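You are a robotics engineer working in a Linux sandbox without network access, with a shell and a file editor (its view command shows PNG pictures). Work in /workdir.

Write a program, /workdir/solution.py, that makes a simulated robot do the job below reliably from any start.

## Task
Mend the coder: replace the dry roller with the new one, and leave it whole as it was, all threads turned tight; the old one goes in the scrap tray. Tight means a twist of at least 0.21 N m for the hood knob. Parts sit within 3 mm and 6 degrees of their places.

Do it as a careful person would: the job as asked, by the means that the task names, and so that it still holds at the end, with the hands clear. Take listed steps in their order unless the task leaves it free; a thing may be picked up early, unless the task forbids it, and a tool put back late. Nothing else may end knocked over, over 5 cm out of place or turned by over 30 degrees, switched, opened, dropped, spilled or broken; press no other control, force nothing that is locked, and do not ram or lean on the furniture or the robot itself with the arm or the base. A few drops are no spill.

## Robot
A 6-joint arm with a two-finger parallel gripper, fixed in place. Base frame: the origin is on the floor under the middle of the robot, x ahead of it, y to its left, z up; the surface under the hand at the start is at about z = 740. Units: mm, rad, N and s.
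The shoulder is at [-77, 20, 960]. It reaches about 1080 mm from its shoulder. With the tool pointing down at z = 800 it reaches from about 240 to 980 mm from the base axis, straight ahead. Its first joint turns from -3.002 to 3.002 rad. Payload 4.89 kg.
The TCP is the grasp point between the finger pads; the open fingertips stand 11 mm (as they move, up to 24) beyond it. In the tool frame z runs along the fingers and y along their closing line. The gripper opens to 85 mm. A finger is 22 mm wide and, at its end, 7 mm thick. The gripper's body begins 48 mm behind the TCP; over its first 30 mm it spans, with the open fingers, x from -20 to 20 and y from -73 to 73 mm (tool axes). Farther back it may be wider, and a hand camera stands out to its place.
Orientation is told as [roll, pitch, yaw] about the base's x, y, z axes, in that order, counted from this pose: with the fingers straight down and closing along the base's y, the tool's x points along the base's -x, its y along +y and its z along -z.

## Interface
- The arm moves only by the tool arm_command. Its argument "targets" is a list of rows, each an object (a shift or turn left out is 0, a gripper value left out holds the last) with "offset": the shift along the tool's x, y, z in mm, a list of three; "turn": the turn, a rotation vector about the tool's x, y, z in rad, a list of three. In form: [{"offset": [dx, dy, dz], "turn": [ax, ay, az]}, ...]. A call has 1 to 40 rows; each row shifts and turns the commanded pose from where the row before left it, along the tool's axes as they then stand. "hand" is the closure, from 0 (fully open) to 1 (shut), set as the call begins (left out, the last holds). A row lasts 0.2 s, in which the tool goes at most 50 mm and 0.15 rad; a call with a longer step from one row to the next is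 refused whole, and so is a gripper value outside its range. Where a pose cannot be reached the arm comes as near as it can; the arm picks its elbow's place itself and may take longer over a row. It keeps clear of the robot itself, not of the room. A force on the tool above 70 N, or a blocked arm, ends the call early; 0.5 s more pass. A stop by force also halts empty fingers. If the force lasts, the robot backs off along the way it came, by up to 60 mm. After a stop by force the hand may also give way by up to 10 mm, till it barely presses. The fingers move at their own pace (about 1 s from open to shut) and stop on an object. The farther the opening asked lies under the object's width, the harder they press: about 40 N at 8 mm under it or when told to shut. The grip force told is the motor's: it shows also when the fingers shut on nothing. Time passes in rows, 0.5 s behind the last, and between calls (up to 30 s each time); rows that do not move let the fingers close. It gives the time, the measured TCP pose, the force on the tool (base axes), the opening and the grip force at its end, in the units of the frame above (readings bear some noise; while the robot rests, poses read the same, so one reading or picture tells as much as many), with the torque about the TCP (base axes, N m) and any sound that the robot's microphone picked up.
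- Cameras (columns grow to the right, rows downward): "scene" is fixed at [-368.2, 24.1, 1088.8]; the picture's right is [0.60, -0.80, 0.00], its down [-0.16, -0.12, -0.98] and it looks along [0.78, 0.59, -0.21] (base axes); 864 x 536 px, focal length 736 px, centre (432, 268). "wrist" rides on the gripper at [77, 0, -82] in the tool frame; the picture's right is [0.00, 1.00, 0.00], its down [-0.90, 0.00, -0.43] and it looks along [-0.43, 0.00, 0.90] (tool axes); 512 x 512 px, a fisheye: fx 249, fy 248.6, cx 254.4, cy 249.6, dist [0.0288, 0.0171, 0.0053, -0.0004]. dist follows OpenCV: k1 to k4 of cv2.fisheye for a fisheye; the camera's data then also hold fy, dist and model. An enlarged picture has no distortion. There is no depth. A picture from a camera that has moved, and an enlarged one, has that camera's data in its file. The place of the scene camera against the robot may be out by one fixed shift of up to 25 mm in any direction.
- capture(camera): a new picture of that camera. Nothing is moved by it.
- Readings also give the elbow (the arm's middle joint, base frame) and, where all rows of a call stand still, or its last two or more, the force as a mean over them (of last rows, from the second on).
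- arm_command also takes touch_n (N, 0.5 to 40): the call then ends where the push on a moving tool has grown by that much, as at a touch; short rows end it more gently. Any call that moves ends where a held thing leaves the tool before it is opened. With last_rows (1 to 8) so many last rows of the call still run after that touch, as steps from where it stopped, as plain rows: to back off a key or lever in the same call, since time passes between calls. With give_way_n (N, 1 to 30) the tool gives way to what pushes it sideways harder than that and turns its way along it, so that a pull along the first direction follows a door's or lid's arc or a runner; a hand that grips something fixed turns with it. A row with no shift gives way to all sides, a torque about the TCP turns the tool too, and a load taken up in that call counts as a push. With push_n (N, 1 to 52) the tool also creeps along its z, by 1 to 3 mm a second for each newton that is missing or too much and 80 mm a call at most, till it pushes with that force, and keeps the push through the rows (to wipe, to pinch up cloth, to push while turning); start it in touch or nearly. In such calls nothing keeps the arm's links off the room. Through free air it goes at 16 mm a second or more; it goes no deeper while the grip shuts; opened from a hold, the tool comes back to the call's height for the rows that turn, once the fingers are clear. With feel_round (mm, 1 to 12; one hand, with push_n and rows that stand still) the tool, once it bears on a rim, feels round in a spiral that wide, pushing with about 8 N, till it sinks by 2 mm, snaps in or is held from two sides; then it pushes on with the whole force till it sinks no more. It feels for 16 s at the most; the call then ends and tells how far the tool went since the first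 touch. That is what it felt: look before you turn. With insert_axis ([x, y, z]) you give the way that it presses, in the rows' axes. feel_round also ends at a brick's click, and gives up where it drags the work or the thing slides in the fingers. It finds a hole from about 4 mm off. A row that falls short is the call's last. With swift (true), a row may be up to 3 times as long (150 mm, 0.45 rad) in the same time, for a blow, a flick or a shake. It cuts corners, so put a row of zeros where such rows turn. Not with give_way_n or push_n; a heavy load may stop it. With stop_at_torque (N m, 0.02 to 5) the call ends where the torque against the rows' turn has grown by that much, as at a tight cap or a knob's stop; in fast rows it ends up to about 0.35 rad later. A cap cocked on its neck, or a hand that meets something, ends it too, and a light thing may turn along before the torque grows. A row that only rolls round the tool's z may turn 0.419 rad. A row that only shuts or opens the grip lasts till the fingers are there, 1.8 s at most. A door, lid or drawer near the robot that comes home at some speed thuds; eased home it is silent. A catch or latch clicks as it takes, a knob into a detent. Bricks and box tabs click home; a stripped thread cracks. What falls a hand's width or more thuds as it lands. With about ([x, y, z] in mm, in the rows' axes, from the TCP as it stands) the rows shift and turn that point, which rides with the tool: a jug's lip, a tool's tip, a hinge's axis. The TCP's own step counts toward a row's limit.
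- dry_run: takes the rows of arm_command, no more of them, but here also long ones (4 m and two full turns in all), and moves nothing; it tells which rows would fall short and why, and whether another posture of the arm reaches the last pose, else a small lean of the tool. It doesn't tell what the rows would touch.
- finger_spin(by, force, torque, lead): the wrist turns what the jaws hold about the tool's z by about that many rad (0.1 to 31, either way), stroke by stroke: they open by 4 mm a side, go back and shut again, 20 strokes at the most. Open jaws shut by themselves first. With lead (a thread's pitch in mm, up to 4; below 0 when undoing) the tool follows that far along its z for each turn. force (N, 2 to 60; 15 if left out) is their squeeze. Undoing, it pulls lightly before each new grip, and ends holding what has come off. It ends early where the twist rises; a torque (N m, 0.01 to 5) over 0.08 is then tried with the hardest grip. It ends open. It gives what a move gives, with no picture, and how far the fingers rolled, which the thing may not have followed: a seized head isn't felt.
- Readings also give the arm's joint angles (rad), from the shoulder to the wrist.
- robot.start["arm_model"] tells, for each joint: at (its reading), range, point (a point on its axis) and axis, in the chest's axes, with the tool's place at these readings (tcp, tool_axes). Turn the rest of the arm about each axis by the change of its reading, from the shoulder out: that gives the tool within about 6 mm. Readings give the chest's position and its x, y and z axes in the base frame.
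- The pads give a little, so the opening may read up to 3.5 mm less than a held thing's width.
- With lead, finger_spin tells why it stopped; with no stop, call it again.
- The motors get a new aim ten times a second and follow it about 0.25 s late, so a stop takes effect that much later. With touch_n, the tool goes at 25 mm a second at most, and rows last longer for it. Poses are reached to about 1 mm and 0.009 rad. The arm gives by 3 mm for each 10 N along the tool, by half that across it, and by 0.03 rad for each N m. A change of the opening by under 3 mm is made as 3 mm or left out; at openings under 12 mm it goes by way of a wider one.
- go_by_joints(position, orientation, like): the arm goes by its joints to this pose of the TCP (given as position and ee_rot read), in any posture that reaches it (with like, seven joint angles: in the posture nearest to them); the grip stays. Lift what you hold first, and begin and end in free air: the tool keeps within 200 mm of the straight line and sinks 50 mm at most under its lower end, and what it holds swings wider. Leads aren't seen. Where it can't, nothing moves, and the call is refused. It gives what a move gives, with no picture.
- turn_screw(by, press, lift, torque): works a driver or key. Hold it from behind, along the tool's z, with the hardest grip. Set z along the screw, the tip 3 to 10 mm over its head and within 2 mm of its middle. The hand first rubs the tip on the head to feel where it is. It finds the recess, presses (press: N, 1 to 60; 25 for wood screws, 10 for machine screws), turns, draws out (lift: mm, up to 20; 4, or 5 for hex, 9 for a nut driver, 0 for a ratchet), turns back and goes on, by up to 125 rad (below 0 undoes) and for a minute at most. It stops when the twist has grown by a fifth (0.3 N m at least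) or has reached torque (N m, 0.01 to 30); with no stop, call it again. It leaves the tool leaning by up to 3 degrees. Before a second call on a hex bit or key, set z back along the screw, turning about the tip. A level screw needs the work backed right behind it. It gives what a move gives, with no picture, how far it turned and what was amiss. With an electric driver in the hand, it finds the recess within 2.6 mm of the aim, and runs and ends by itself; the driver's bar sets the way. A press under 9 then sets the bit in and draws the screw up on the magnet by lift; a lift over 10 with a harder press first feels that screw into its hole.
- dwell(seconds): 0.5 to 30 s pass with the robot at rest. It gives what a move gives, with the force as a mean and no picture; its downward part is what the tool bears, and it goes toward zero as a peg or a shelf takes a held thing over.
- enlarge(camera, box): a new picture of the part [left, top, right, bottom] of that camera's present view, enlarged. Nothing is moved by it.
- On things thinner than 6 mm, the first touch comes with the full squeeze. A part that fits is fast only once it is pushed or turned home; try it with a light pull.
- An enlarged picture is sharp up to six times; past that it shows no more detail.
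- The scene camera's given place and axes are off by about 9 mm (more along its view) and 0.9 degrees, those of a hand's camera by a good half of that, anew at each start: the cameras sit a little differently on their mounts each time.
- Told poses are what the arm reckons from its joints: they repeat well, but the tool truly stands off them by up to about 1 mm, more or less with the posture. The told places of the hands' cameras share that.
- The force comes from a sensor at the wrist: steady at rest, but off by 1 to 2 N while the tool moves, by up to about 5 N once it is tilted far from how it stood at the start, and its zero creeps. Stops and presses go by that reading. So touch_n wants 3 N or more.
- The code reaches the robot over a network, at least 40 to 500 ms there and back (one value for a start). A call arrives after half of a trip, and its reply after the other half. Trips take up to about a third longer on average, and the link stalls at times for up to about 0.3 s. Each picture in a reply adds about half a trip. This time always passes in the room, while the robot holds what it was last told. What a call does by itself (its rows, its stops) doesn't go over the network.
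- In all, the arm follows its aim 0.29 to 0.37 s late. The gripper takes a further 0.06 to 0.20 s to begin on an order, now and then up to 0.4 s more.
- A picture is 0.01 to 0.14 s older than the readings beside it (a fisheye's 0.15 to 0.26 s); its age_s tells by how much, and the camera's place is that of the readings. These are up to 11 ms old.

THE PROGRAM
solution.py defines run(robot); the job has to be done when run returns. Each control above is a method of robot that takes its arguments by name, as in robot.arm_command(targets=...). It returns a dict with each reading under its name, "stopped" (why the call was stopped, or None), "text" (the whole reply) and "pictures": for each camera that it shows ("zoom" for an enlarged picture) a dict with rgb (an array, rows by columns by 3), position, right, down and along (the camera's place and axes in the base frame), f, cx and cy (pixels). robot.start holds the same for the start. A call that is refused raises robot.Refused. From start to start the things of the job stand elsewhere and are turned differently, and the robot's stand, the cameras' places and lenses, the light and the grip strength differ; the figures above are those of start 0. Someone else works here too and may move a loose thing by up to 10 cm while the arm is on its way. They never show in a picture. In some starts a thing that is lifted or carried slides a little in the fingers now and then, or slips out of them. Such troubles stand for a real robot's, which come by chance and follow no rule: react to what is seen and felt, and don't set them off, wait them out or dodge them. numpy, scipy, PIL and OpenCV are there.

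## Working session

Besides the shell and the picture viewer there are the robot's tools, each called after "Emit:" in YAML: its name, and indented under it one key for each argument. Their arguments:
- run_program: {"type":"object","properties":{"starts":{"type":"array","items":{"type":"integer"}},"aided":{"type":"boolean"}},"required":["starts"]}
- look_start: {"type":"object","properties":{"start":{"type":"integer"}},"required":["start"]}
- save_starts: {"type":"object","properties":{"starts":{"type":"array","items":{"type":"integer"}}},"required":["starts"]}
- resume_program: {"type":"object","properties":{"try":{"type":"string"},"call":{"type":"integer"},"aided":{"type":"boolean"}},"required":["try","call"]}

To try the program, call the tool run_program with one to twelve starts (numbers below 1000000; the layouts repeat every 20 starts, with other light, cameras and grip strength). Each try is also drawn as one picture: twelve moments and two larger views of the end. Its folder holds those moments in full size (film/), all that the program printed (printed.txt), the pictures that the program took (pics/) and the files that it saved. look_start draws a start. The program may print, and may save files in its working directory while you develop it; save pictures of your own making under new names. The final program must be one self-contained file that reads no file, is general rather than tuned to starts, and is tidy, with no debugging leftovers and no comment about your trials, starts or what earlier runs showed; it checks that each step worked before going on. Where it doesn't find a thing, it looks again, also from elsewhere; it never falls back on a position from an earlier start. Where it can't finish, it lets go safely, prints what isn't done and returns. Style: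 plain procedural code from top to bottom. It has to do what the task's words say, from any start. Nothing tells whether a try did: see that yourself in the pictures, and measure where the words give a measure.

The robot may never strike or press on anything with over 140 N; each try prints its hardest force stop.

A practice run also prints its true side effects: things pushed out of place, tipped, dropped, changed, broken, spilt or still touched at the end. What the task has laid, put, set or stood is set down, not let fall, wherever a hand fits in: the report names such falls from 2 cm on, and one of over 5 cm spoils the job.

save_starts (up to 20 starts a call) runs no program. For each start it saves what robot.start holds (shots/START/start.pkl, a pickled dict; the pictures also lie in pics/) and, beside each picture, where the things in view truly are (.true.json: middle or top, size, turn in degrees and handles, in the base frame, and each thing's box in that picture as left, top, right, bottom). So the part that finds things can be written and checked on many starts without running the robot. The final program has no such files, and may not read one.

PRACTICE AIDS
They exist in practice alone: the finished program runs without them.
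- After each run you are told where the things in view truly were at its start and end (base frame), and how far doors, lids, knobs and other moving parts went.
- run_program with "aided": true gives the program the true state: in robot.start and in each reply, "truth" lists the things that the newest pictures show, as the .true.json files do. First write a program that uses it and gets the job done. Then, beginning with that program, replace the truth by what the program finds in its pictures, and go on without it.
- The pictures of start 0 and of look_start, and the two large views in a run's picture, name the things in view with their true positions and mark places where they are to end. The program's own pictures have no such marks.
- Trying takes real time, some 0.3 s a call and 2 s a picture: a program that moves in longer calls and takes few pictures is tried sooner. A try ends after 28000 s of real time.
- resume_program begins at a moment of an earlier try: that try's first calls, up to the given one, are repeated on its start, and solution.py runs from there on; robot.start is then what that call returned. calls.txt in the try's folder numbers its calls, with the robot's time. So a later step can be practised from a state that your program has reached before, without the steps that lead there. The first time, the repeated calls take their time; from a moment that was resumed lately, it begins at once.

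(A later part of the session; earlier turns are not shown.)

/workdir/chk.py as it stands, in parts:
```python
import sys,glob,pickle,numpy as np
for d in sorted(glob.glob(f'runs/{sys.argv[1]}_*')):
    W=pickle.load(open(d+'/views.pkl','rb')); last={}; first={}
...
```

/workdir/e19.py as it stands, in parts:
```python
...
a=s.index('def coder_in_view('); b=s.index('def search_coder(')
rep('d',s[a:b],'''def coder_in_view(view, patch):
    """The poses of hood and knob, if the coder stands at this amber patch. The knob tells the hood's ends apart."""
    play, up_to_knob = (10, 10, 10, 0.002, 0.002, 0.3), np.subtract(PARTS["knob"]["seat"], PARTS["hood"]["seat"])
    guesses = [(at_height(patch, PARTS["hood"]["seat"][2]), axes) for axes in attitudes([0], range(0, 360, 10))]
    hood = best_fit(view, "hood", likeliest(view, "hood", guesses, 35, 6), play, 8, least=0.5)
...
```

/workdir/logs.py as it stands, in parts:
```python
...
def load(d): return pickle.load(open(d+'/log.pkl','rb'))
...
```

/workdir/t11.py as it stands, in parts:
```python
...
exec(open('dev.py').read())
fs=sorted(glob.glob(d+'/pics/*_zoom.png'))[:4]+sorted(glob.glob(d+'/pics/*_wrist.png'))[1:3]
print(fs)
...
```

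View /workdir/runs/036_start110/film.png

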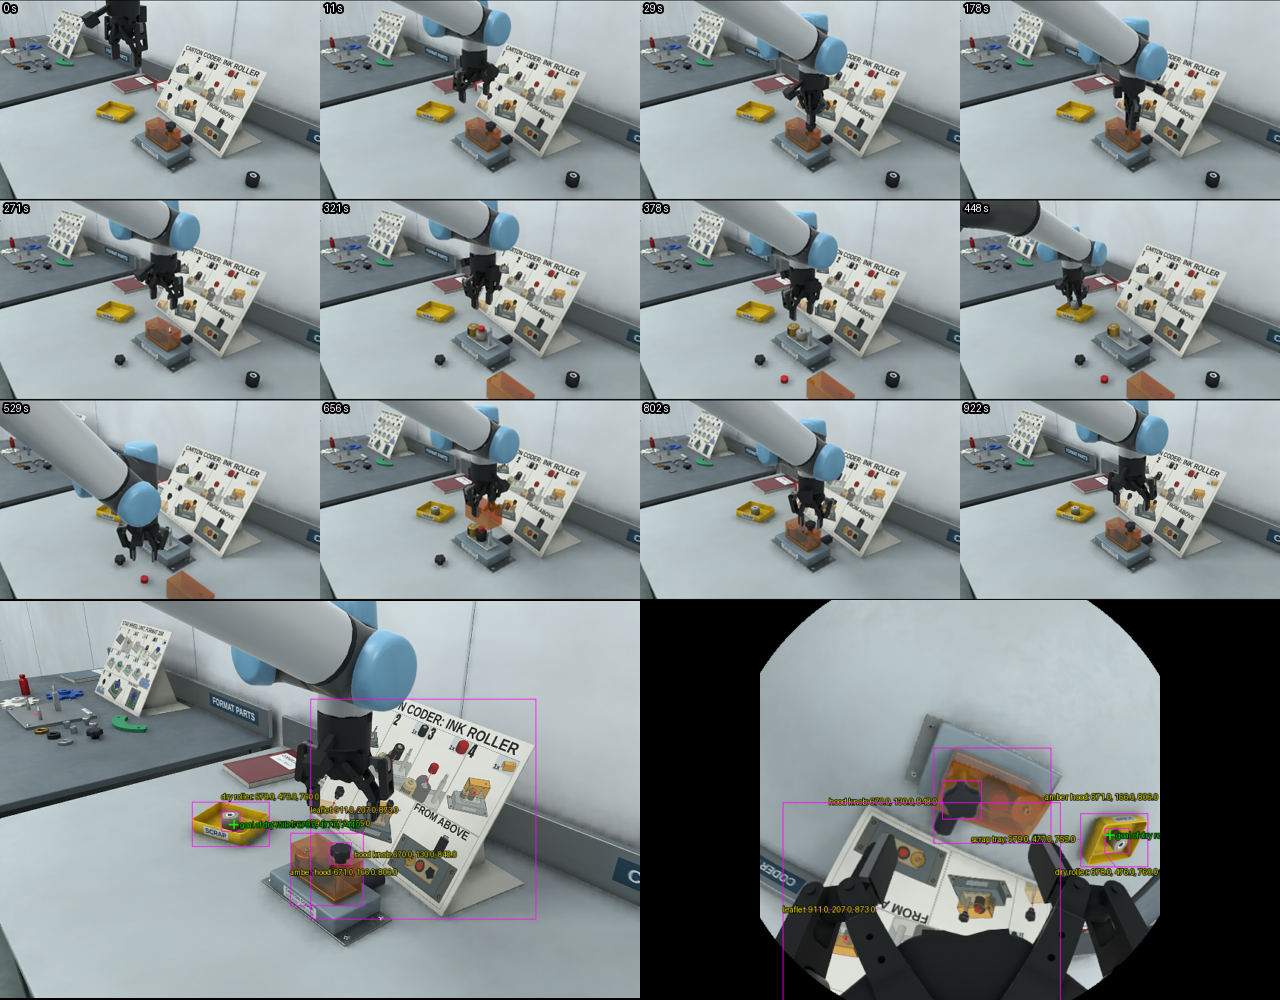

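```bash
cd /workdir; cat > t47.py <<'E'
import sys,glob,json,cv2,numpy as np
ims=[]
for d in sorted(glob.glob(f'runs/{sys.argv[1]}_*')):
    best=None
    for f in sorted(glob.glob(d+'/pics/*_zoom.png')):
        im=cv2.imread(f); h,w=im.shape[:2]; c=im[int(h*.46):int(h*.54),int(w*.46):int(w*.54)].reshape(-1,3).mean(0)
        j=json.load(open(f[:-3]+'json'))
        if c[2]>1.8*c[1] and c[1]<1.35*c[0]+8: best=f
    im=cv2.resize(cv2.imread(best),(360,360)); cv2.putText(im,d[9:]+' '+best.split('/')[-1][:3],(5,22),0,.7,(255,0,0),2); ims.append(im)
while len(ims)%4: ims.append(ims[0]*0)
cv2.imwrite('w/a.png',np.vstack([np.hstack(ims[i:i+4]) for i in range(0,len(ims),4)]))
E
python t47.py 036
```

```text
(no output)
```

View /workdir/w/a.png

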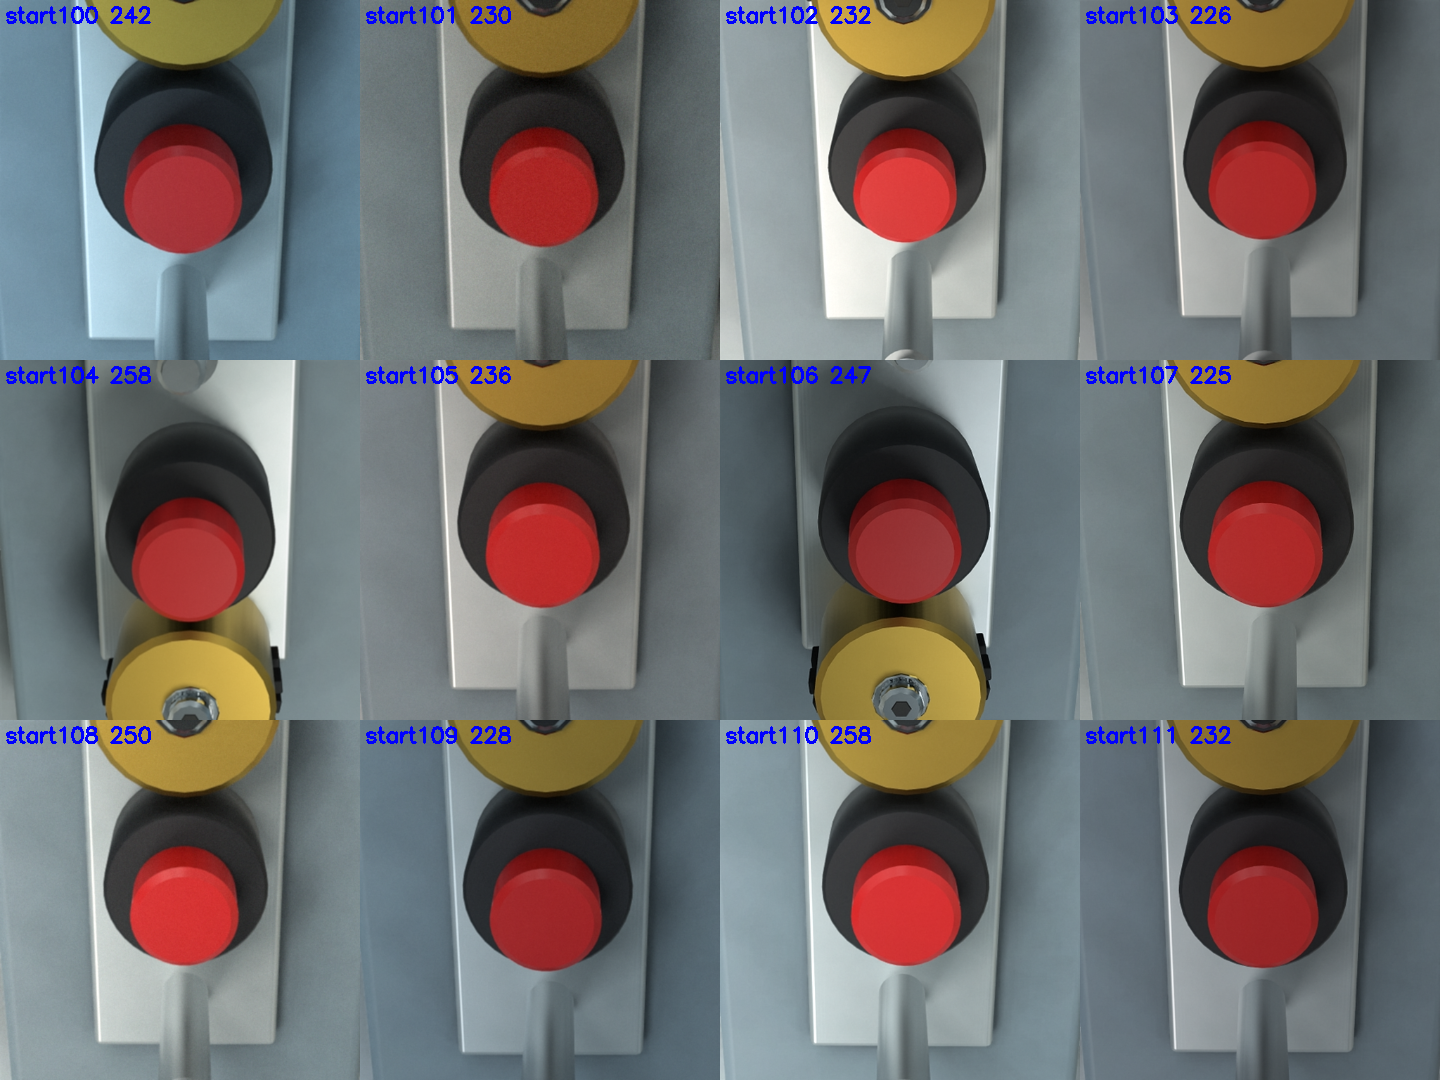

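Emit:
run_program:
  starts: [112,113,114,115,116,117,118,119,1204,35007,70013,424218]

```text
start 112: the program ran to its end; ended at 761 s after 293 calls; force stops 0; side effects: none; picture: runs/037_start112/film.png
truly, at the start (base frame, mm): new roller middle [258.0, 737.0, 756.0], turned -81.0 degrees; amber hood middle [434.0, 670.0, 806.0], turned 0.0 degrees; hood knob middle [470.0, 670.0, 848.0], turned 0.0 degrees; scrap tray top [139.0, 712.0, 744.0], turned 7.0 degrees
truly, at the end (base frame, mm): amber hood middle [434.0, 670.0, 806.0], turned 0.0 degrees; hood knob middle [470.0, 670.0, 848.0], turned 39.0 degrees; dry roller middle [139.0, 710.0, 760.0], turned 97.0 degrees; scrap tray top [139.0, 713.0, 744.0], turned 7.0 degrees; leaflet middle [379.0, 938.0, 873.0], turned 1.0 degrees; scrap tray middle [139.0, 713.0, 755.0], turned 7.0 degrees
The coder is mended.

start 113: the program ran to its end; ended at 917 s after 314 calls; force stops 0; side effects: none; picture: runs/037_start113/film.png
truly, at the start (base frame, mm): new roller middle [786.0, 89.0, 756.0], turned -51.0 degrees; amber hood middle [675.0, 273.0, 806.0], turned -45.0 degrees; hood knob middle [700.0, 247.0, 848.0], turned -45.0 degrees; scrap tray top [462.0, 382.0, 744.0], turned -42.0 degrees; scrap tray middle [462.0, 382.0, 755.0], turned -42.0 degrees
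truly, at the end (base frame, mm): amber hood middle [675.0, 273.0, 806.0], turned -45.0 degrees; hood knob middle [700.0, 247.0, 848.0], turned -5.0 degrees; dry roller middle [461.0, 381.0, 760.0], turned 48.0 degrees; scrap tray top [463.0, 382.0, 744.0], turned -42.0 degrees; leaflet middle [897.0, 464.0, 873.0], turned -45.0 degrees; scrap tray middle [463.0, 382.0, 755.0], turned -42.0 degrees
Trying again: the cap needs a new grip.
The coder is mended.

start 114: the program ran to its end; ended at 926 s after 337 calls; force stops 0; side effects: none; picture: runs/037_start114/film.png
truly, at the start (base frame, mm): new roller middle [682.0, -596.0, 756.0], turned -3.0 degrees; amber hood middle [670.0, -434.0, 806.0], turned -90.0 degrees; hood knob middle [670.0, -470.0, 848.0], turned -90.0 degrees; scrap tray top [513.0, -249.0, 744.0], turned -85.0 degrees; scrap tray middle [513.0, -249.0, 755.0], turned -85.0 degrees
truly, at the end (base frame, mm): amber hood middle [670.0, -434.0, 806.0], turned -90.0 degrees; hood knob middle [670.0, -470.0, 848.0], turned -68.0 degrees; dry roller middle [510.0, -249.0, 760.0], turned 5.0 degrees; scrap tray top [513.0, -249.0, 744.0], turned -85.0 degrees; leaflet middle [894.0, -543.0, 873.0], turned -80.0 degrees; scrap tray middle [513.0, -249.0, 755.0], turned -85.0 degrees
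Trying again: the new roller slipped out of the fingers.
Trying again: the cap needs a new grip.
The coder is mended.

start 115: the program ran to its end; ended at 740 s after 286 calls; force stops 0; side effects: none; picture: runs/037_start115/film.png
truly, at the start (base frame, mm): new roller middle [437.0, -527.0, 756.0], turned 79.0 degrees; amber hood middle [620.0, -334.0, 806.0], turned -90.0 degrees; hood knob middle [620.0, -370.0, 848.0], turned -90.0 degrees; scrap tray top [597.0, -42.0, 744.0], turned -96.0 degrees
truly, at the end (base frame, mm): amber hood middle [620.0, -334.0, 806.0], turned -90.0 degrees; hood knob middle [620.0, -370.0, 848.0], turned -50.0 degrees; dry roller middle [596.0, -42.0, 760.0], turned -6.0 degrees; scrap tray top [597.0, -42.0, 744.0], turned -96.0 degrees; leaflet middle [837.0, -395.0, 873.0], turned -102.0 degrees; scrap tray middle [597.0, -42.0, 755.0], turned -96.0 degrees
The coder is mended.

start 116: the program ran to its end; ended at 792 s after 285 calls; force stops 0; side effects: none; picture: runs/037_start116/film.png
truly, at the start (base frame, mm): new roller middle [374.0, -456.0, 756.0], turned -72.0 degrees; amber hood middle [620.0, -484.0, 806.0], turned -90.0 degrees; hood knob middle [620.0, -520.0, 848.0], turned -90.0 degrees; scrap tray top [643.0, -192.0, 744.0], turned -80.0 degrees
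truly, at the end (base frame, mm): amber hood middle [620.0, -484.0, 806.0], turned -90.0 degrees; hood knob middle [620.0, -520.0, 848.0], turned -68.0 degrees; dry roller middle [641.0, -193.0, 760.0], turned 10.0 degrees; scrap tray top [643.0, -192.0, 744.0], turned -80.0 degrees; leaflet middle [871.0, -453.0, 873.0], turned -89.0 degrees; scrap tray middle [643.0, -192.0, 755.0], turned -80.0 degrees
The coder is mended.

start 117: the program ran to its end; ended at 939 s after 409 calls; force stops 0; side effects: none; picture: runs/037_start117/film.png
truly, at the start (base frame, mm): new roller middle [602.0, 819.0, 756.0], turned 71.0 degrees; amber hood middle [334.0, 770.0, 806.0], turned 0.0 degrees; hood knob middle [370.0, 770.0, 848.0], turned 0.0 degrees; scrap tray top [102.0, 815.0, 744.0], turned -8.0 degrees
truly, at the end (base frame, mm): amber hood middle [334.0, 770.0, 806.0], turned 0.0 degrees; hood knob middle [370.0, 770.0, 848.0], turned 98.0 degrees; dry roller middle [103.0, 812.0, 760.0], turned 82.0 degrees; scrap tray top [102.0, 815.0, 744.0], turned -8.0 degrees; leaflet middle [410.0, 1021.0, 873.0], turned -3.0 degrees; scrap tray middle [102.0, 815.0, 755.0], turned -8.0 degrees
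Trying again: the new roller needs a new grip.
The coder is mended.

start 118: the program ran to its end; ended at 756 s after 306 calls; force stops 0; side effects: none; picture: runs/037_start118/film.png
truly, at the start (base frame, mm): new roller middle [453.0, -479.0, 756.0], turned 54.0 degrees; amber hood middle [620.0, -334.0, 806.0], turned -90.0 degrees; hood knob middle [620.0, -370.0, 848.0], turned -90.0 degrees; scrap tray top [546.0, -103.0, 744.0], turned -117.0 degrees; scrap tray middle [546.0, -103.0, 755.0], turned -117.0 degrees
truly, at the end (base frame, mm): amber hood middle [620.0, -335.0, 806.0], turned -90.0 degrees; hood knob middle [620.0, -370.0, 848.0], turned -63.0 degrees; dry roller middle [545.0, -102.0, 760.0], turned -27.0 degrees; scrap tray top [546.0, -103.0, 744.0], turned -117.0 degrees; leaflet middle [887.0, -304.0, 873.0], turned -87.0 degrees; scrap tray middle [546.0, -103.0, 755.0], turned -117.0 degrees
Trying again: the hood does not lie as it did.
The coder is mended.

start 119: the program ran to its end; ended at 973 s after 420 calls; force stops 0; side effects: none; picture: runs/037_start119/film.png
truly, at the start (base frame, mm): new roller middle [248.0, -639.0, 756.0], turned -86.0 degrees; amber hood middle [379.0, -639.0, 806.0], turned -135.0 degrees; hood knob middle [354.0, -665.0, 848.0], turned -135.0 degrees; scrap tray top [632.0, -502.0, 744.0], turned -170.0 degrees
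truly, at the end (base frame, mm): amber hood middle [379.0, -640.0, 806.0], turned -134.0 degrees; hood knob middle [354.0, -665.0, 848.0], turned -97.0 degrees; dry roller middle [631.0, -500.0, 760.0], turned -80.0 degrees; scrap tray top [632.0, -502.0, 744.0], turned -170.0 degrees; leaflet middle [510.0, -849.0, 873.0], turned -144.0 degrees; scrap tray middle [632.0, -502.0, 755.0], turned -170.0 degrees
Trying again: the cap slipped out of the fingers.
Trying again: the cap needs a new grip.
Trying again: the cap needs a new grip.
Trying again: the cap needs a new grip.
Trying again: the cap does not lie as it did.
The coder is mended.

start 1204: the program ran to its end; ended at 730 s after 287 calls; force stops 0; side effects: none; picture: runs/037_start1204/film.png
truly, at the start (base frame, mm): new roller middle [506.0, 512.0, 756.0], turned -119.0 degrees; amber hood middle [484.0, 620.0, 806.0], turned 0.0 degrees; hood knob middle [520.0, 620.0, 848.0], turned 0.0 degrees; scrap tray top [214.0, 710.0, 744.0], turned 20.0 degrees
truly, at the end (base frame, mm): amber hood middle [484.0, 620.0, 806.0], turned 0.0 degrees; hood knob middle [520.0, 620.0, 848.0], turned 40.0 degrees; dry roller middle [215.0, 708.0, 760.0], turned 110.0 degrees; scrap tray top [214.0, 710.0, 744.0], turned 20.0 degrees; leaflet middle [551.0, 844.0, 873.0], turned 1.0 degrees; scrap tray middle [214.0, 710.0, 755.0], turned 20.0 degrees
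The coder is mended.

start 35007: the program ran to its end; ended at 836 s after 283 calls; force stops 0; side effects: none; picture: runs/037_start35007/film.png
truly, at the start (base frame, mm): new roller middle [740.0, 121.0, 756.0], turned 134.0 degrees; amber hood middle [781.0, 238.0, 806.0], turned -45.0 degrees; hood knob middle [806.0, 212.0, 848.0], turned -45.0 degrees; scrap tray top [559.0, 389.0, 744.0], turned -80.0 degrees; scrap tray middle [559.0, 389.0, 755.0], turned -80.0 degrees
truly, at the end (base frame, mm): amber hood middle [780.0, 238.0, 806.0], turned -45.0 degrees; hood knob middle [806.0, 212.0, 848.0], turned -1.0 degrees; dry roller middle [557.0, 389.0, 760.0], turned 10.0 degrees; scrap tray top [559.0, 389.0, 744.0], turned -80.0 degrees; leaflet middle [935.0, 380.0, 873.0], turned -51.0 degrees; scrap tray middle [559.0, 389.0, 755.0], turned -80.0 degrees
The coder is mended.

start 70013: the program ran to its end; ended at 752 s after 282 calls; force stops 0; side effects: none; picture: runs/037_start70013/film.png
truly, at the start (base frame, mm): new roller middle [786.0, 89.0, 756.0], turned -51.0 degrees; amber hood middle [675.0, 273.0, 806.0], turned -45.0 degrees; hood knob middle [700.0, 247.0, 848.0], turned -45.0 degrees; dry roller middle [670.0, 277.0, 798.0], turned -45.0 degrees; scrap tray top [462.0, 382.0, 744.0], turned -42.0 degrees; scrap tray middle [462.0, 382.0, 755.0], turned -42.0 degrees
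truly, at the end (base frame, mm): new roller middle [670.0, 277.0, 798.0], turned 51.0 degrees; amber hood middle [675.0, 273.0, 806.0], turned -45.0 degrees; hood knob middle [700.0, 247.0, 848.0], turned -25.0 degrees; dry roller middle [461.0, 381.0, 760.0], turned 48.0 degrees; scrap tray top [463.0, 382.0, 744.0], turned -42.0 degrees; leaflet middle [897.0, 464.0, 873.0], turned -45.0 degrees; scrap tray middle [463.0, 382.0, 755.0], turned -42.0 degrees
The coder is mended.

start 424218: the program ran to its end; ended at 738 s after 282 calls; force stops 0; side effects: none; picture: runs/037_start424218/film.png
truly, at the start (base frame, mm): new roller middle [453.0, -479.0, 756.0], turned 54.0 degrees; amber hood middle [620.0, -334.0, 806.0], turned -90.0 degrees; hood knob middle [620.0, -370.0, 848.0], turned -90.0 degrees; scrap tray top [546.0, -103.0, 744.0], turned -117.0 degrees; scrap tray middle [546.0, -103.0, 755.0], turned -117.0 degrees
truly, at the end (base frame, mm): amber hood middle [620.0, -334.0, 806.0], turned -90.0 degrees; hood knob middle [620.0, -370.0, 848.0], turned -65.0 degrees; dry roller middle [545.0, -103.0, 760.0], turned -27.0 degrees; scrap tray top [546.0, -103.0, 744.0], turned -117.0 degrees; leaflet middle [887.0, -304.0, 873.0], turned -87.0 degrees; scrap tray middle [546.0, -103.0, 755.0], turned -117.0 degrees
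The coder is mended.
```

```bash
cd /workdir; python t47.py 037; cp solution.py final_solution_backup.py; md5sum solution.py; for s in 119 424218 117; do tail -1 runs/037_start$s/calls.txt; done
```

```text
8a66e71fab2fa569a9922c9b0e6c2969  solution.py
420 973.3 s arm_command
282 737.8 s arm_command
409 938.7 s arm_command
```

View /workdir/w/a.png

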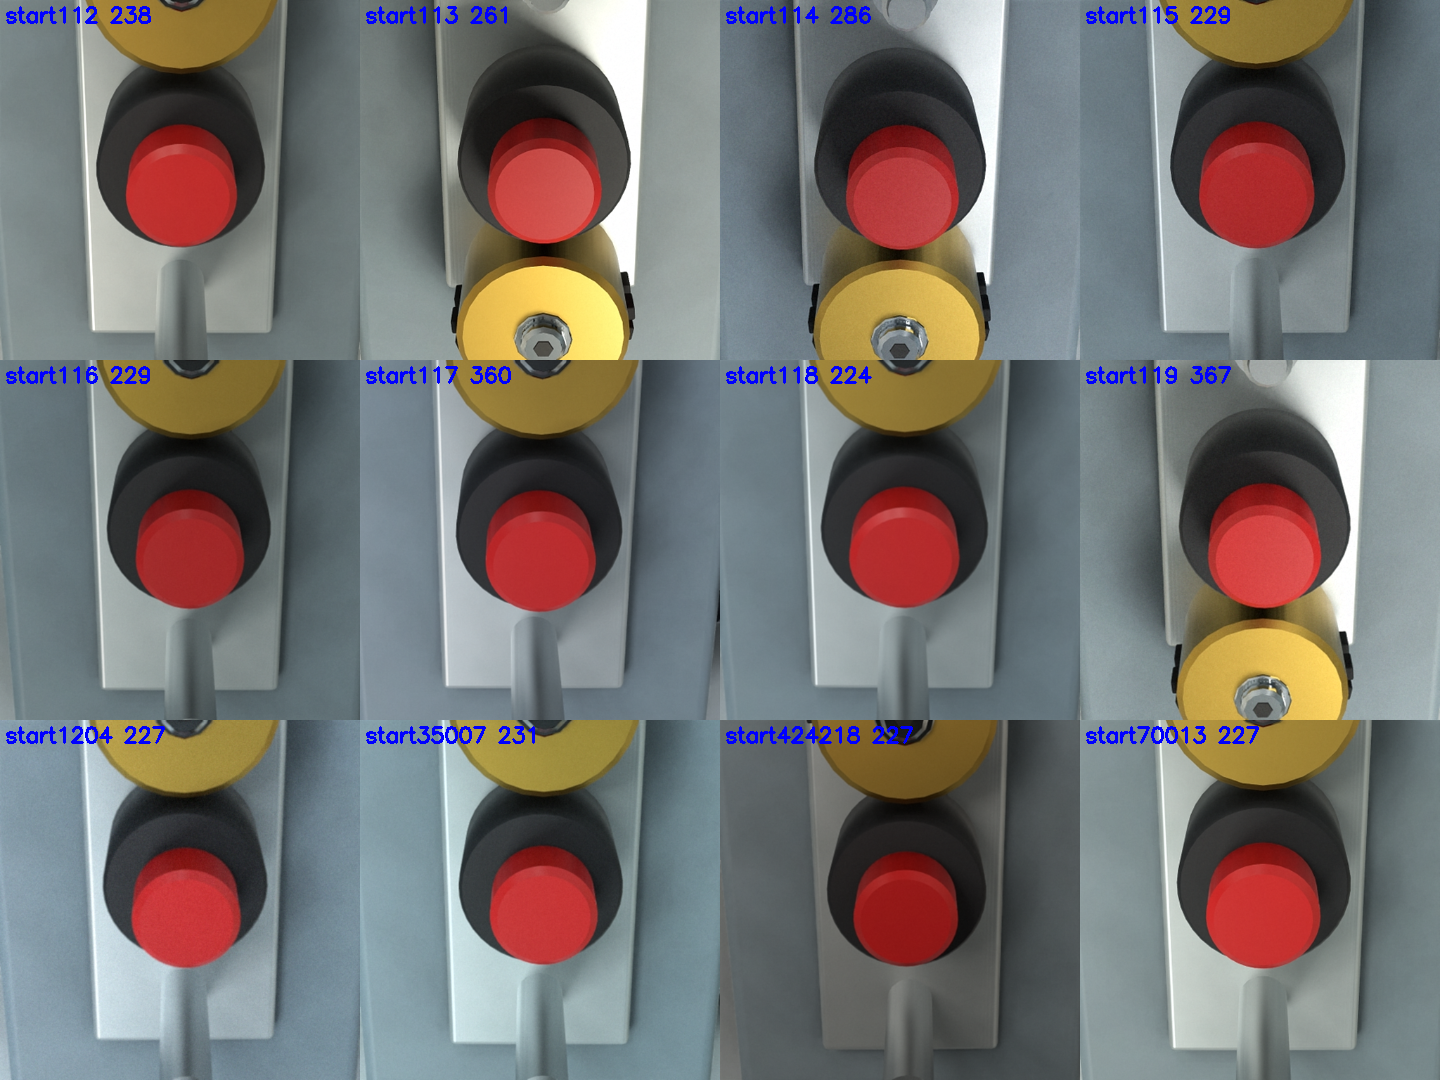

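View /workdir/runs/037_start119/film.png

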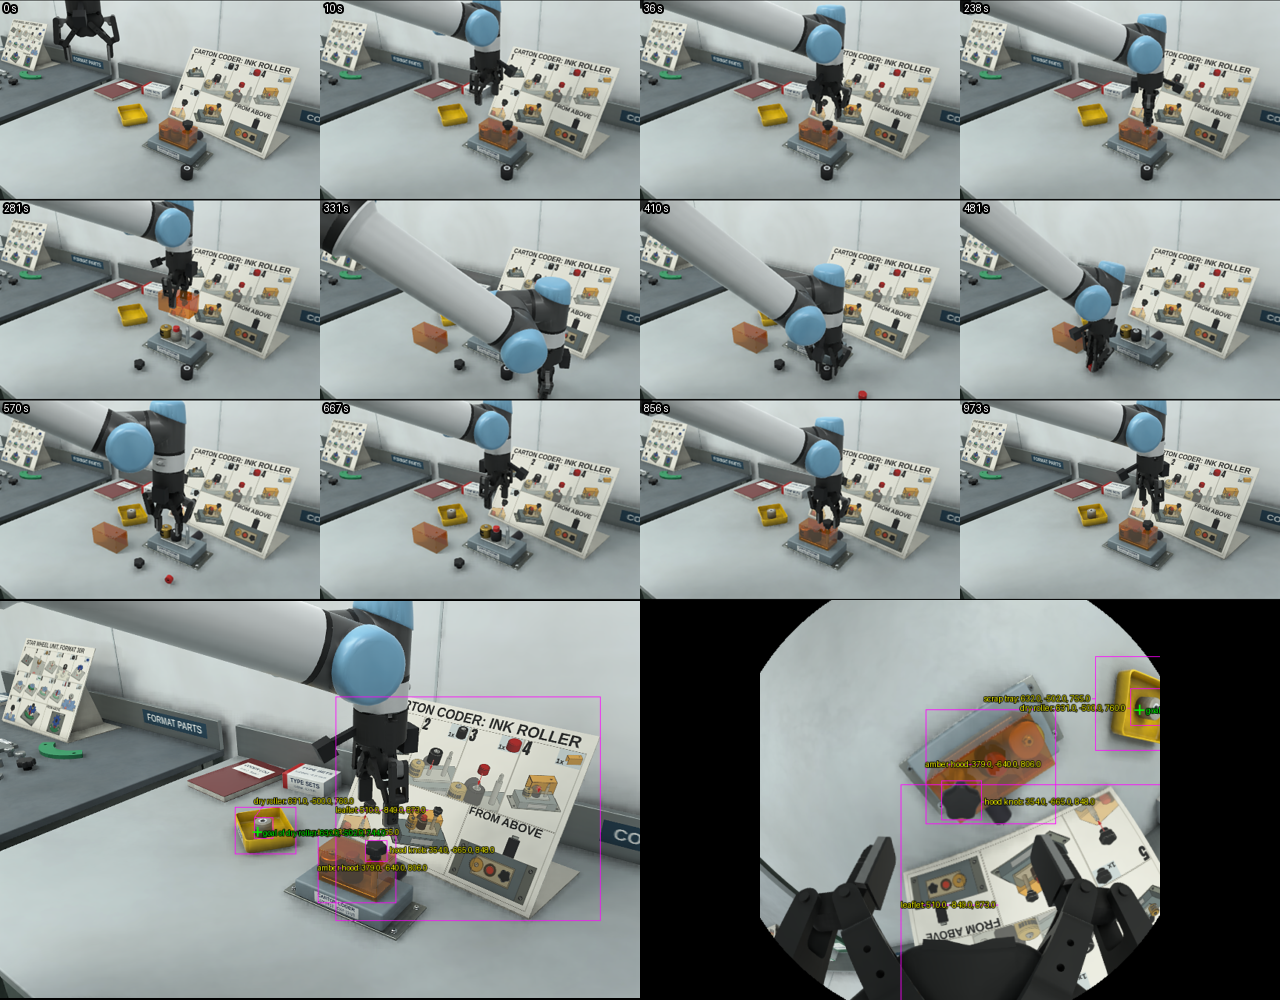

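```bash
cd /workdir; cat > solution.py <<'E'
import numpy as np
def run(robot):
    S={"offset":[0,0,0]}
    def knob():
        t=[t for t in robot.capture(camera="wrist")["truth"] if t["name"]=="hood knob"]
        return t[0]["yaw"] if t else None
    r=robot.arm_command(targets=[S]*4,hand=1-56/85)
    d=r["position"][2]-866
    r=robot.arm_command(targets=[{"offset":[0,0,d/8]}]*8+[S]*3)
    t0=r["torque"][2]; print("at",r["position"],"knob",knob())
    r=robot.arm_command(targets=[S]*8,hand=1-22/85)
    print("gripped",r["gripper_width"],round(r["torque"][2]-t0,2),knob())
    for i in range(16):
        r=robot.arm_command(targets=[{"turn":[0,0,0.012]}]+[S]*3)
        tw=-(r["torque"][2]-t0)
        print(i,"hand yaw",round(np.degrees(r["ee_rot"][2]),1),"twist",round(abs(tw),2),"knob",knob())
        if abs(tw)>0.45: break
    robot.arm_command(targets=[S]*6,hand=1-56/85)
    robot.arm_command(targets=[{"offset":[0,0,-20]}]*3+[S]*2)
E
```

```text
(no output)
```

Emit:
resume_program:
  try: "037_start424218"
  call: 282
  aided: true

```text
start 424218: the program ran to its end; ended at 778 s after 39 calls; force stops 0; side effects: none; picture: runs/038_start424218/film.png
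truly, at the start (base frame, mm): new roller middle [453.0, -479.0, 756.0], turned 54.0 degrees; amber hood middle [620.0, -334.0, 806.0], turned -90.0 degrees; hood knob middle [620.0, -370.0, 848.0], turned -90.0 degrees; scrap tray top [546.0, -103.0, 744.0], turned -117.0 degrees; scrap tray middle [546.0, -103.0, 755.0], turned -117.0 degrees
truly, at the end (base frame, mm): amber hood middle [620.0, -334.0, 806.0], turned -90.0 degrees; hood knob middle [620.0, -370.0, 848.0], turned -71.0 degrees; dry roller middle [545.0, -103.0, 760.0], turned -27.0 degrees; scrap tray top [546.0, -103.0, 744.0], turned -117.0 degrees; leaflet middle [887.0, -304.0, 873.0], turned -87.0 degrees; scrap tray middle [546.0, -103.0, 755.0], turned -117.0 degrees
at [619.6, -370.2, 866.5] knob -65.0
gripped 31.5 0.01 -65.0
0 hand yaw -139.9 twist 0.13 knob -65.0
1 hand yaw -140.6 twist 0.16 knob -65.0
2 hand yaw -141.2 twist 0.22 knob -66.0
3 hand yaw -141.9 twist 0.26 knob -66.0
4 hand yaw -142.6 twist 0.25 knob -67.0
5 hand yaw -143.2 twist 0.21 knob -67.0
6 hand yaw -143.7 twist 0.23 knob -67.0
7 hand yaw -144.8 twist 0.43 knob -68.0
8 hand yaw -145.4 twist 0.21 knob -68.0
9 hand yaw -146.0 twist 0.32 knob -69.0
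10 hand yaw -146.6 twist 0.27 knob -69.0
11 hand yaw -147.3 twist 0.32 knob -70.0
12 hand yaw -148.0 twist 0.26 knob -70.0
13 hand yaw -148.7 twist 0.27 knob -71.0
14 hand yaw -149.3 twist 0.33 knob -71.0
15 hand yaw -150.0 twist 0.28 knob -71.0
```

```bash
cd /workdir; cp final_solution_backup.py solution.py; grep -ln "stop_at_torque\|torque=" *.py old/* runs/*/solution.py 2>/dev/null | grep -v "runs/0[1-9][0-9]_" | head -30; ls runs | awk -F_ '{print $1}' | uniq -c | tr '\n' ' '; echo; for f in runs/00*/printed.txt runs/01[0-2]*/printed.txt; do grep -il "torque\|twist" $f; done | head -20
```

```text
exp.py
final_solution_backup.py
solution.py
runs/009_start3/solution.py
      1 002       1 003       1 004       1 005       1 006       1 007       1 008       1 009       1 010       1 011       1 012       6 013      12 014       1 015       1 016       1 017       6 018      12 019      12 020       2 021      12 022       2 023      12 024       6 025       1 026      12 027      12 028       2 029      12 030       2 031       2 032      12 033       2 034      12 035      12 036      12 037       1 038 
runs/002_start3/printed.txt
runs/003_start3/printed.txt
runs/004_start3/printed.txt
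runs/009_start3/printed.txt
runs/010_start3/printed.txt
runs/012_start3/printed.txt
```

```bash
cd /workdir; cat exp.py | head -70; for r in 002 003 009 010 012; do echo == $r; grep -i "spin\|twist\|rolled" runs/${r}_start3/printed.txt | cut -c1-260 | head -14; done
```

```text
Z=np.array([0,0,1.])
LOG=[]
def shot(tag,P=None,half=80):
    still(1)
    r=cap() if P is None else zoom_at(P,half)
    t=cap('scene')['truth'] if tag[0]!='_' else []
    T={x['name']:x for x in t+r['truth'] if 'centre' in x}
    S['T'].update(T)
    LOG.append(dict(tag=tag,pic=list(r['pictures'].values())[0],truth=T,pos=pos(),R=rot(),w=S['r']['gripper_width']))
    print('   shot',tag,[(k,x['centre'],x['yaw'],x['tilt']) for k,x in T.items() if k!='leaflet'])
def at(n): p=np.array(S['T'][n]['centre']); p[2]=0; return p
def held(w):
    if abs(S['r']['gripper_width']-w)>4: raise ValueError('lost')
def carry(p,R=None,**kw):
    w=S['r']['gripper_width']; r=go(p,R,**kw); held(w)
import sys
def run(robot):
    out=sys.stdout; sys.stdout=open('log.txt','w')
    try: job(robot)
    except (ValueError,AssertionError) as e:
        print('TROUBLE',repr(e)); call('dwell',seconds=2); shot('trouble')
    finally: pickle.dump(LOG,open('log.pkl','wb')); sys.stdout.close(); sys.stdout=out; print(LOG[-1]['tag'])
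def job(robot):
    S['robot']=robot;S['r']=robot.start;S['T']={x['name']:x for x in robot.start['truth'] if 'centre' in x}
    c=at('amber hood'); yaw=np.radians(S['T']['amber hood']['yaw'])
    U=np.array([np.cos(yaw),np.sin(yaw),0]);V=np.array([-U[1],U[0],0])
    k=c+36*U; s=c-6*U; R=down_R(yaw); Rq=down_R(yaw+np.pi/2); Rh=down_R(yaw+np.pi)
    go(c-60*V+Z*1040,Rq); shot('survey')
    for i,Q in enumerate((Rh,Rq,R)):
        go(c+Z*925-Q[:,0]*40,Q); shot('_cal',c+Z*836,110)
    go(k+Z*895,Rq,hand=1); shot('_knobnear',k+Z*855,60); go(k+Z*875,Rq,touch_n=4)
    go(k+Z*895,Rq); hand(55); go(k+Z*866,Rq)
    for i in range(6):
        r=call('finger_spin',by=-25,force=20,lead=-1.25); sync()
        if r['gripper_width']<40: break
        go(k+Z*(pos()[2]-1.8),down_R(r['ee_rot'][2]))
    carry(k+Z*910,Rq); shot('knob_held',k+Z*890,90)
    taken=[(at('new roller'),75),(at('scrap tray'),130)]
    def spot(rad):
        best=min(((np.hypot(u,v),u,v) for u in range(-200,201,10) for v in range(-260,-119,10) if all(np.linalg.norm(c+u*U+v*V-p)>r+rad for p,r in taken)))
        p=c+best[1]*U+best[2]*V; taken.append((p,rad+50)); return p
    def put(p,z,w,R):
        carry(p+Z*pos()[2],R); carry(p+Z*(z+15)); carry(p+Z*(z-10),touch_n=4); hand(w); go(p+Z*900)
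    def pick(name,z,w,R):
        for i in range(3):
            p=at(name); go(p+Z*900-R[:,0]*40,R,hand=0); shot('find '+name); p=at(name); shot('_near '+name,p+Z*760,110 if w>50 else 50)
            go(p+Z*880,R,hand=1-min(85,w+26)/85); go(p+Z*(z+45)); shot('hover '+name)
            if np.linalg.norm(p-at(name))<3: break
            print('MOVED'); go(p+Z*880)
        go(p+Z*z); hand(w-8); held(w); carry(p+Z*(930 if w>50 else 905)); 
    put(spot(20),772,55,Rq)
    go(c+Z*900,R,hand=0); go(c+Z*830); hand(48); carry(c+Z*850,step=10); carry(c+Z*930); shot('hood_held',c+Z*930,170)
    put(spot(60),794,85,R)
    go(s+Z*890,R,hand=.47); shot('_open',s+Z*815,80); go(s+Z*841); hand(14); carry(s+Z*860,step=5); carry(s+Z*895); shot('cap_held',s+Z*875,70)
    put(spot(15),766,45,R)
    go(s+Z*890,R,hand=.3); shot('_old',s+Z*815,80); go(s+Z*815); hand(28); carry(s+Z*840,step=10); carry(s+Z*905); shot('old_held',s+Z*887,90)
    carry(at('scrap tray')+Z*905-R[:,0]*70); shot('tray')
    put(at('scrap tray'),778,50,R)
    pick('new roller',773,36,Rq); carry(s+Z*905,R); carry(s+Z*880); shot('new_held',s+Z*862,90)
    def seat(p,z0,z1):
        carry(p+Z*z0); carry(p+Z*(z1-6),touch_n=5,step=10)
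        if pos()[2]>z1+1.5: still(5,push_n=12,feel_round=5); sync()
    seat(s,862,815); hand(55); go(s+Z*890); shot('new_on',s+Z*815,80)
    pick('red retaining cap',766,22,R); carry(s+Z*905,R); carry(s+Z*880); shot('cap_held2',s+Z*860,70)
    seat(s,860,841); hand(45); go(s+Z*890); shot('cap_on',s+Z*815,80)
    pick('amber hood',794,56,R); carry(c+Z*930,R); shot('hood_held2',c+Z*930,170)
    seat(c,900,830); hand(85); go(c+Z*900); shot('hood_on',c+Z*836,130)
    pick('hood knob',770,32,Rq); carry(k+Z*905,Rq); shot('knob_held2',k+Z*885,90)
    seat(k,890,873)
    for i in range(6):
== 002
== 003
25 finger_spin {'by': -6.3, 'force': 30, 'lead': -1.25} t 62.9 [670.8, -370.2, 867.7] [-0.007, -0.003, 0.017] F [0.05, 0.43, 0.24] T [-0.04, 0.0, -0.02] w 48.4 0.1 j7 -0.75  ['fingers rolled: -6.301', 'strokes: 4']
fingers rolled: -6.301
== 009
256 finger_spin {'by': 25, 'force': 20, 'lead': 1.25, 'torque': 0.3} t 611.9 [669.6, -370.2, 870.1] [0.002, 0.011, 2.981] F [-0.35, 0.39, -0.14] T [-0.11, -0.04, -0.01] w 48.4 0.0 j7 2.566  ['fingers rolled: 19.024', 'strokes: 7']
258 finger_spin {'by': 25, 'force': 20, 'lead': 1.25, 'torque': 0.3} t 679.5 [670.0, -370.3, 868.2] [0.002, 0.009, 2.988] F [0.26, 0.22, 0.09] T [-0.03, 0.05, -0.01] w 48.4 0.1 j7 2.559  ['fingers rolled: 15.708', 'strokes: 6']
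260 finger_spin {'by': 25, 'force': 20, 'lead': 1.25, 'torque': 0.3} t 715.9 [669.9, -370.5, 868.1] [0.007, -0.011, -0.456] F [-0.19, 0.14, 0.07] T [-0.04, 0.03, -0.02] w 48.8 0.0 j7 -0.283  ['fingers rolled: 3.246', 'strokes: 4', 'stopped: the twist at the wr
fingers rolled: 3.246
stopped: the twist at the wrist rose to the torque asked for
== 010
== 012
262 finger_spin {'by': 2, 'force': 20, 'lead': 1.25, 'torque': 0.3} t 730.4 [670.3, -370.5, 865.5] [0.0, -0.002, -0.339] F [-0.17, 0.32, 0.28] T [-0.07, -0.05, 0.01] w 48.4 0.1 j7 -0.394  ['fingers rolled: 0.0', 'strokes: 2', 'stopped: the twist at the wrist r
265 finger_spin {'by': 2, 'force': 20, 'lead': 1.25, 'torque': 0.35} t 744.7 [669.3, -369.9, 865.5] [-0.002, -0.002, -0.292] F [-0.07, 0.18, -0.18] T [-0.06, 0.03, 0.0] w 48.0 0.2 j7 -0.443  ['fingers rolled: 0.0', 'strokes: 2', 'stopped: the twist at the wris
268 finger_spin {'by': 2, 'force': 20, 'lead': 1.25, 'torque': 0.4} t 758.9 [670.0, -370.3, 865.9] [0.002, -0.002, -0.258] F [0.06, 0.19, 0.29] T [-0.06, 0.0, -0.03] w 47.6 0.0 j7 -0.476  ['fingers rolled: 0.0', 'strokes: 2', 'stopped: the twist at the wrist r
271 finger_spin {'by': 2, 'force': 20, 'lead': 1.25, 'torque': 0.5} t 772.7 [670.1, -370.4, 865.6] [0.003, -0.002, -0.312] F [-0.19, -0.14, 0.31] T [0.03, -0.01, -0.02] w 47.6 0.1 j7 -0.422  ['fingers rolled: 0.0', 'strokes: 2', 'stopped: the twist at the wris
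274 finger_spin {'by': 2, 'force': 20, 'lead': 1.25, 'torque': 0.7} t 784.1 [670.4, -368.5, 866.0] [0.0, 0.002, -2.23] F [-0.05, 0.1, -0.06] T [-0.02, -0.01, -0.02] w 48.4 0.2 j7 1.497  ['fingers rolled: 2.007', 'strokes: 2']
277 finger_spin {'by': 2, 'force': 20, 'lead': 1.25, 'torque': 1.0} t 797.8 [670.9, -367.5, 865.9] [0.002, 0.002, -2.229] F [0.28, -0.21, 0.03] T [0.0, 0.0, 0.0] w 48.4 0.1 j7 1.497  ['fingers rolled: 2.007', 'strokes: 2']
280 finger_spin {'by': -1, 'force': 20, 'lead': -1.25} t 819.7 [670.0, -370.0, 866.8] [0.0, 0.003, 0.904] F [-0.45, -0.56, 0.17] T [-0.03, 0.0, -0.02] w 48.8 0.1 j7 -1.637  ['fingers rolled: -0.995', 'strokes: 2']
```

```bash
cd /workdir; cat runs/012_start3/printed.txt | cut -c1-330; tail -25 runs/012_start3/solution.py
```

```text
261 arm_command {} t 717.0 [670.3, -369.7, 865.9] [-0.003, -0.002, -0.227] F [-0.3, 0.2, 0.1] T [-0.04, -0.02, 0.0] w 48.8 0.0 j7 -0.506  
      err [ 0.2  0.2 -0. ] [-3. -1. -0.]
262 finger_spin {'by': 2, 'force': 20, 'lead': 1.25, 'torque': 0.3} t 730.4 [670.3, -370.5, 865.5] [0.0, -0.002, -0.339] F [-0.17, 0.32, 0.28] T [-0.07, -0.05, 0.01] w 48.4 0.1 j7 -0.394  ['fingers rolled: 0.0', 'strokes: 2', 'stopped: the twist at the wrist rose to the torque asked for']
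   truth [('amber hood', [670.0, -334.0, 806.0], -90.0, 0), ('hood knob', [670.0, -370.0, 848.0], -107.0, 0), ('dry roller', [515.0, -85.0, 760.0], -90.0, 0)]
264 arm_command {} t 731.4 [669.2, -370.0, 866.5] [0.0, -0.002, -0.227] F [0.0, 0.1, 0.1] T [-0.02, 0.02, 0.0] w 48.4 0.0 j7 -0.508  
      err [-0.6  0.   0.2] [-0. -2. -0.]
265 finger_spin {'by': 2, 'force': 20, 'lead': 1.25, 'torque': 0.35} t 744.7 [669.3, -369.9, 865.5] [-0.002, -0.002, -0.292] F [-0.07, 0.18, -0.18] T [-0.06, 0.03, 0.0] w 48.0 0.2 j7 -0.443  ['fingers rolled: 0.0', 'strokes: 2', 'stopped: the twist at the wrist rose to the torque asked for']
   truth [('amber hood', [670.0, -334.0, 806.0], -90.0, 0), ('hood knob', [670.0, -370.0, 848.0], -117.0, 0), ('dry roller', [515.0, -85.0, 760.0], -90.0, 0)]
267 arm_command {} t 745.7 [669.9, -370.4, 866.6] [-0.002, -0.001, -0.231] F [0.3, 0.2, -0.1] T [-0.05, 0.04, -0.01] w 48.0 0.0 j7 -0.504  
      err [-0.1 -0.3  0.2] [-2. -1. -4.]
268 finger_spin {'by': 2, 'force': 20, 'lead': 1.25, 'torque': 0.4} t 758.9 [670.0, -370.3, 865.9] [0.002, -0.002, -0.258] F [0.06, 0.19, 0.29] T [-0.06, 0.0, -0.03] w 47.6 0.0 j7 -0.476  ['fingers rolled: 0.0', 'strokes: 2', 'stopped: the twist at the wrist rose to the torque asked for']
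   truth [('amber hood', [670.0, -334.0, 806.0], -90.0, 0), ('hood knob', [670.0, -370.0, 848.0], -121.0, 0), ('dry roller', [515.0, -85.0, 760.0], -90.0, 0)]
270 arm_command {} t 759.9 [670.0, -370.4, 865.9] [0.002, -0.002, -0.229] F [-0.2, 0.0, 0.4] T [-0.06, -0.03, 0.0] w 47.6 0.0 j7 -0.508  
      err [ 0.  -0.3 -0. ] [ 1. -2. -2.]
271 finger_spin {'by': 2, 'force': 20, 'lead': 1.25, 'torque': 0.5} t 772.7 [670.1, -370.4, 865.6] [0.003, -0.002, -0.312] F [-0.19, -0.14, 0.31] T [0.03, -0.01, -0.02] w 47.6 0.1 j7 -0.422  ['fingers rolled: 0.0', 'strokes: 2', 'stopped: the twist at the wrist rose to the torque asked for']
   truth [('amber hood', [670.0, -334.0, 806.0], -90.0, 0), ('hood knob', [670.0, -370.0, 848.0], -125.0, 0), ('dry roller', [515.0, -85.0, 760.0], -90.0, 0)]
273 arm_command {} t 773.7 [670.1, -370.4, 865.7] [0.003, -0.002, -0.232] F [-0.4, -0.2, 0.6] T [0.01, -0.05, -0.02] w 47.6 0.0 j7 -0.503  
      err [ 0.1 -0.3 -0.1] [ 2. -3. -5.]
274 finger_spin {'by': 2, 'force': 20, 'lead': 1.25, 'torque': 0.7} t 784.1 [670.4, -368.5, 866.0] [0.0, 0.002, -2.23] F [-0.05, 0.1, -0.06] T [-0.02, -0.01, -0.02] w 48.4 0.2 j7 1.497  ['fingers rolled: 2.007', 'strokes: 2']
   truth [('amber hood', [670.0, -334.0, 806.0], -90.0, 0), ('hood knob', [670.0, -370.0, 848.0], -126.0, 0), ('dry roller', [515.0, -85.0, 760.0], -90.0, 0)]
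276 arm_command {} t 788.0 [669.3, -370.4, 866.1] [0.002, 0.0, -0.225] F [-0.2, 0.3, 0.1] T [-0.07, -0.03, -0.03] w 48.4 0.0 j7 -0.51  
      err [-0.5 -0.3  0. ] [ 2. -0.  2.]
277 finger_spin {'by': 2, 'force': 20, 'lead': 1.25, 'torque': 1.0} t 797.8 [670.9, -367.5, 865.9] [0.002, 0.002, -2.229] F [0.28, -0.21, 0.03] T [0.0, 0.0, 0.0] w 48.4 0.1 j7 1.497  ['fingers rolled: 2.007', 'strokes: 2']
   truth [('amber hood', [670.0, -334.0, 806.0], -90.0, 0), ('hood knob', [670.0, -370.0, 848.0], -126.0, 0), ('dry roller', [515.0, -85.0, 760.0], -90.0, 0)]
279 arm_command {} t 801.7 [669.6, -369.8, 866.3] [-0.002, 0.002, -0.225] F [0.1, 0.0, -0.1] T [-0.01, 0.04, 0.0] w 48.4 0.0 j7 -0.508  
      err [-0.3  0.1  0.1] [-2.  2.  2.]
280 finger_spin {'by': -1, 'force': 20, 'lead': -1.25} t 819.7 [670.0, -370.0, 866.8] [0.0, 0.003, 0.904] F [-0.45, -0.56, 0.17] T [-0.03, 0.0, -0.02] w 48.8 0.1 j7 -1.637  ['fingers rolled: -0.995', 'strokes: 2']
   truth [('amber hood', [670.0, -334.0, 806.0], -90.0, 0), ('hood knob', [670.0, -370.0, 848.0], -83.0, 0), ('dry roller', [515.0, -85.0, 760.0], -90.0, 0)]
def cap(cam='wrist'): return call('capture',camera=cam)
def proj(pic,P):
    d=np.array(P)-pic['position']; x,y,z=d@pic['right'],d@pic['down'],d@pic['along']
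    if pic.get('model')=='fisheye':
        r=np.hypot(x,y); t=np.arctan2(r,z); k=pic['dist']; td=t*(1+k[0]*t**2+k[1]*t**4+k[2]*t**6+k[3]*t**8)
        return np.array([pic['cx']+pic['f']*td*x/r,pic['cy']+pic['fy']*td*y/r])
    return np.array([pic['cx']+pic['f']*x/z,pic['cy']+pic['f']*y/z])
def zoom_at(P,half,cam='wrist'):
    if cam=='scene': pic=S['robot'].start['pictures']['scene']
    else:
        R=rot(); pic=dict(S['robot'].start['pictures']['wrist']); pic.update(position=pos()+R@[77,0,-82],right=R@[0,1,0],down=R@[-.9025,0,-.4309],along=R@[-.4309,0,.9025])
    u=proj(pic,P); return zoom([u[0]-half,u[1]-half,u[0]+half,u[1]+half],cam)
def truth(name,r=None):
    for t in (r or S['r'])['truth']:
        if t['name']==name and 'centre' in t: return t
PICS={c:{k:(np.array(v) if isinstance(v,list) else v) for k,v in p.items()} for c,p in {'scene': {'position': [229.0, -961.7, 1181.3], 'right': [0.8964, -0.4432, 0.0], 'down': [-0.1381, -0.2793, -0.9502], 'along': [0.4212, 0.8518, -0.3116], 'f': 736.3, 'cx': 432.0, 'cy': 268.0, 'age_s': 0.068}, 'wrist': {'position': [413.6, -225.7, 1148.6], 'right': [0.001, 1.0, -0.0018], 'down': [0.9029, -0.0002, 0.43], 'along': [0.43, -0.0021, -0.9029], 'f': 249.0, 'cx': 254.4, 'cy': 249.6, 'fy': 248.6, 'dist': [0.0288, 0.0171, 0.0053, -0.0004], 'model': 'fisheye', 'age_s': 0.24}}.items()}
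def run(robot):
    S['robot']=robot;S['r']=robot.start;S['n']=260
    robot.start['pictures']=PICS
    k=np.array([670,-370,0.]);Z=np.array([0,0,1.])
    for t in (0.3,0.35,0.4,0.5,0.7,1.0):
        sync(); go(k+Z*866,down_R(np.radians(-13)))
        r=call('finger_spin',by=2,force=20,lead=1.25,torque=t); tr()
    sync(); go(k+Z*866,down_R(np.radians(-13)))
    r=call('finger_spin',by=-1,force=20,lead=-1.25); tr()
```

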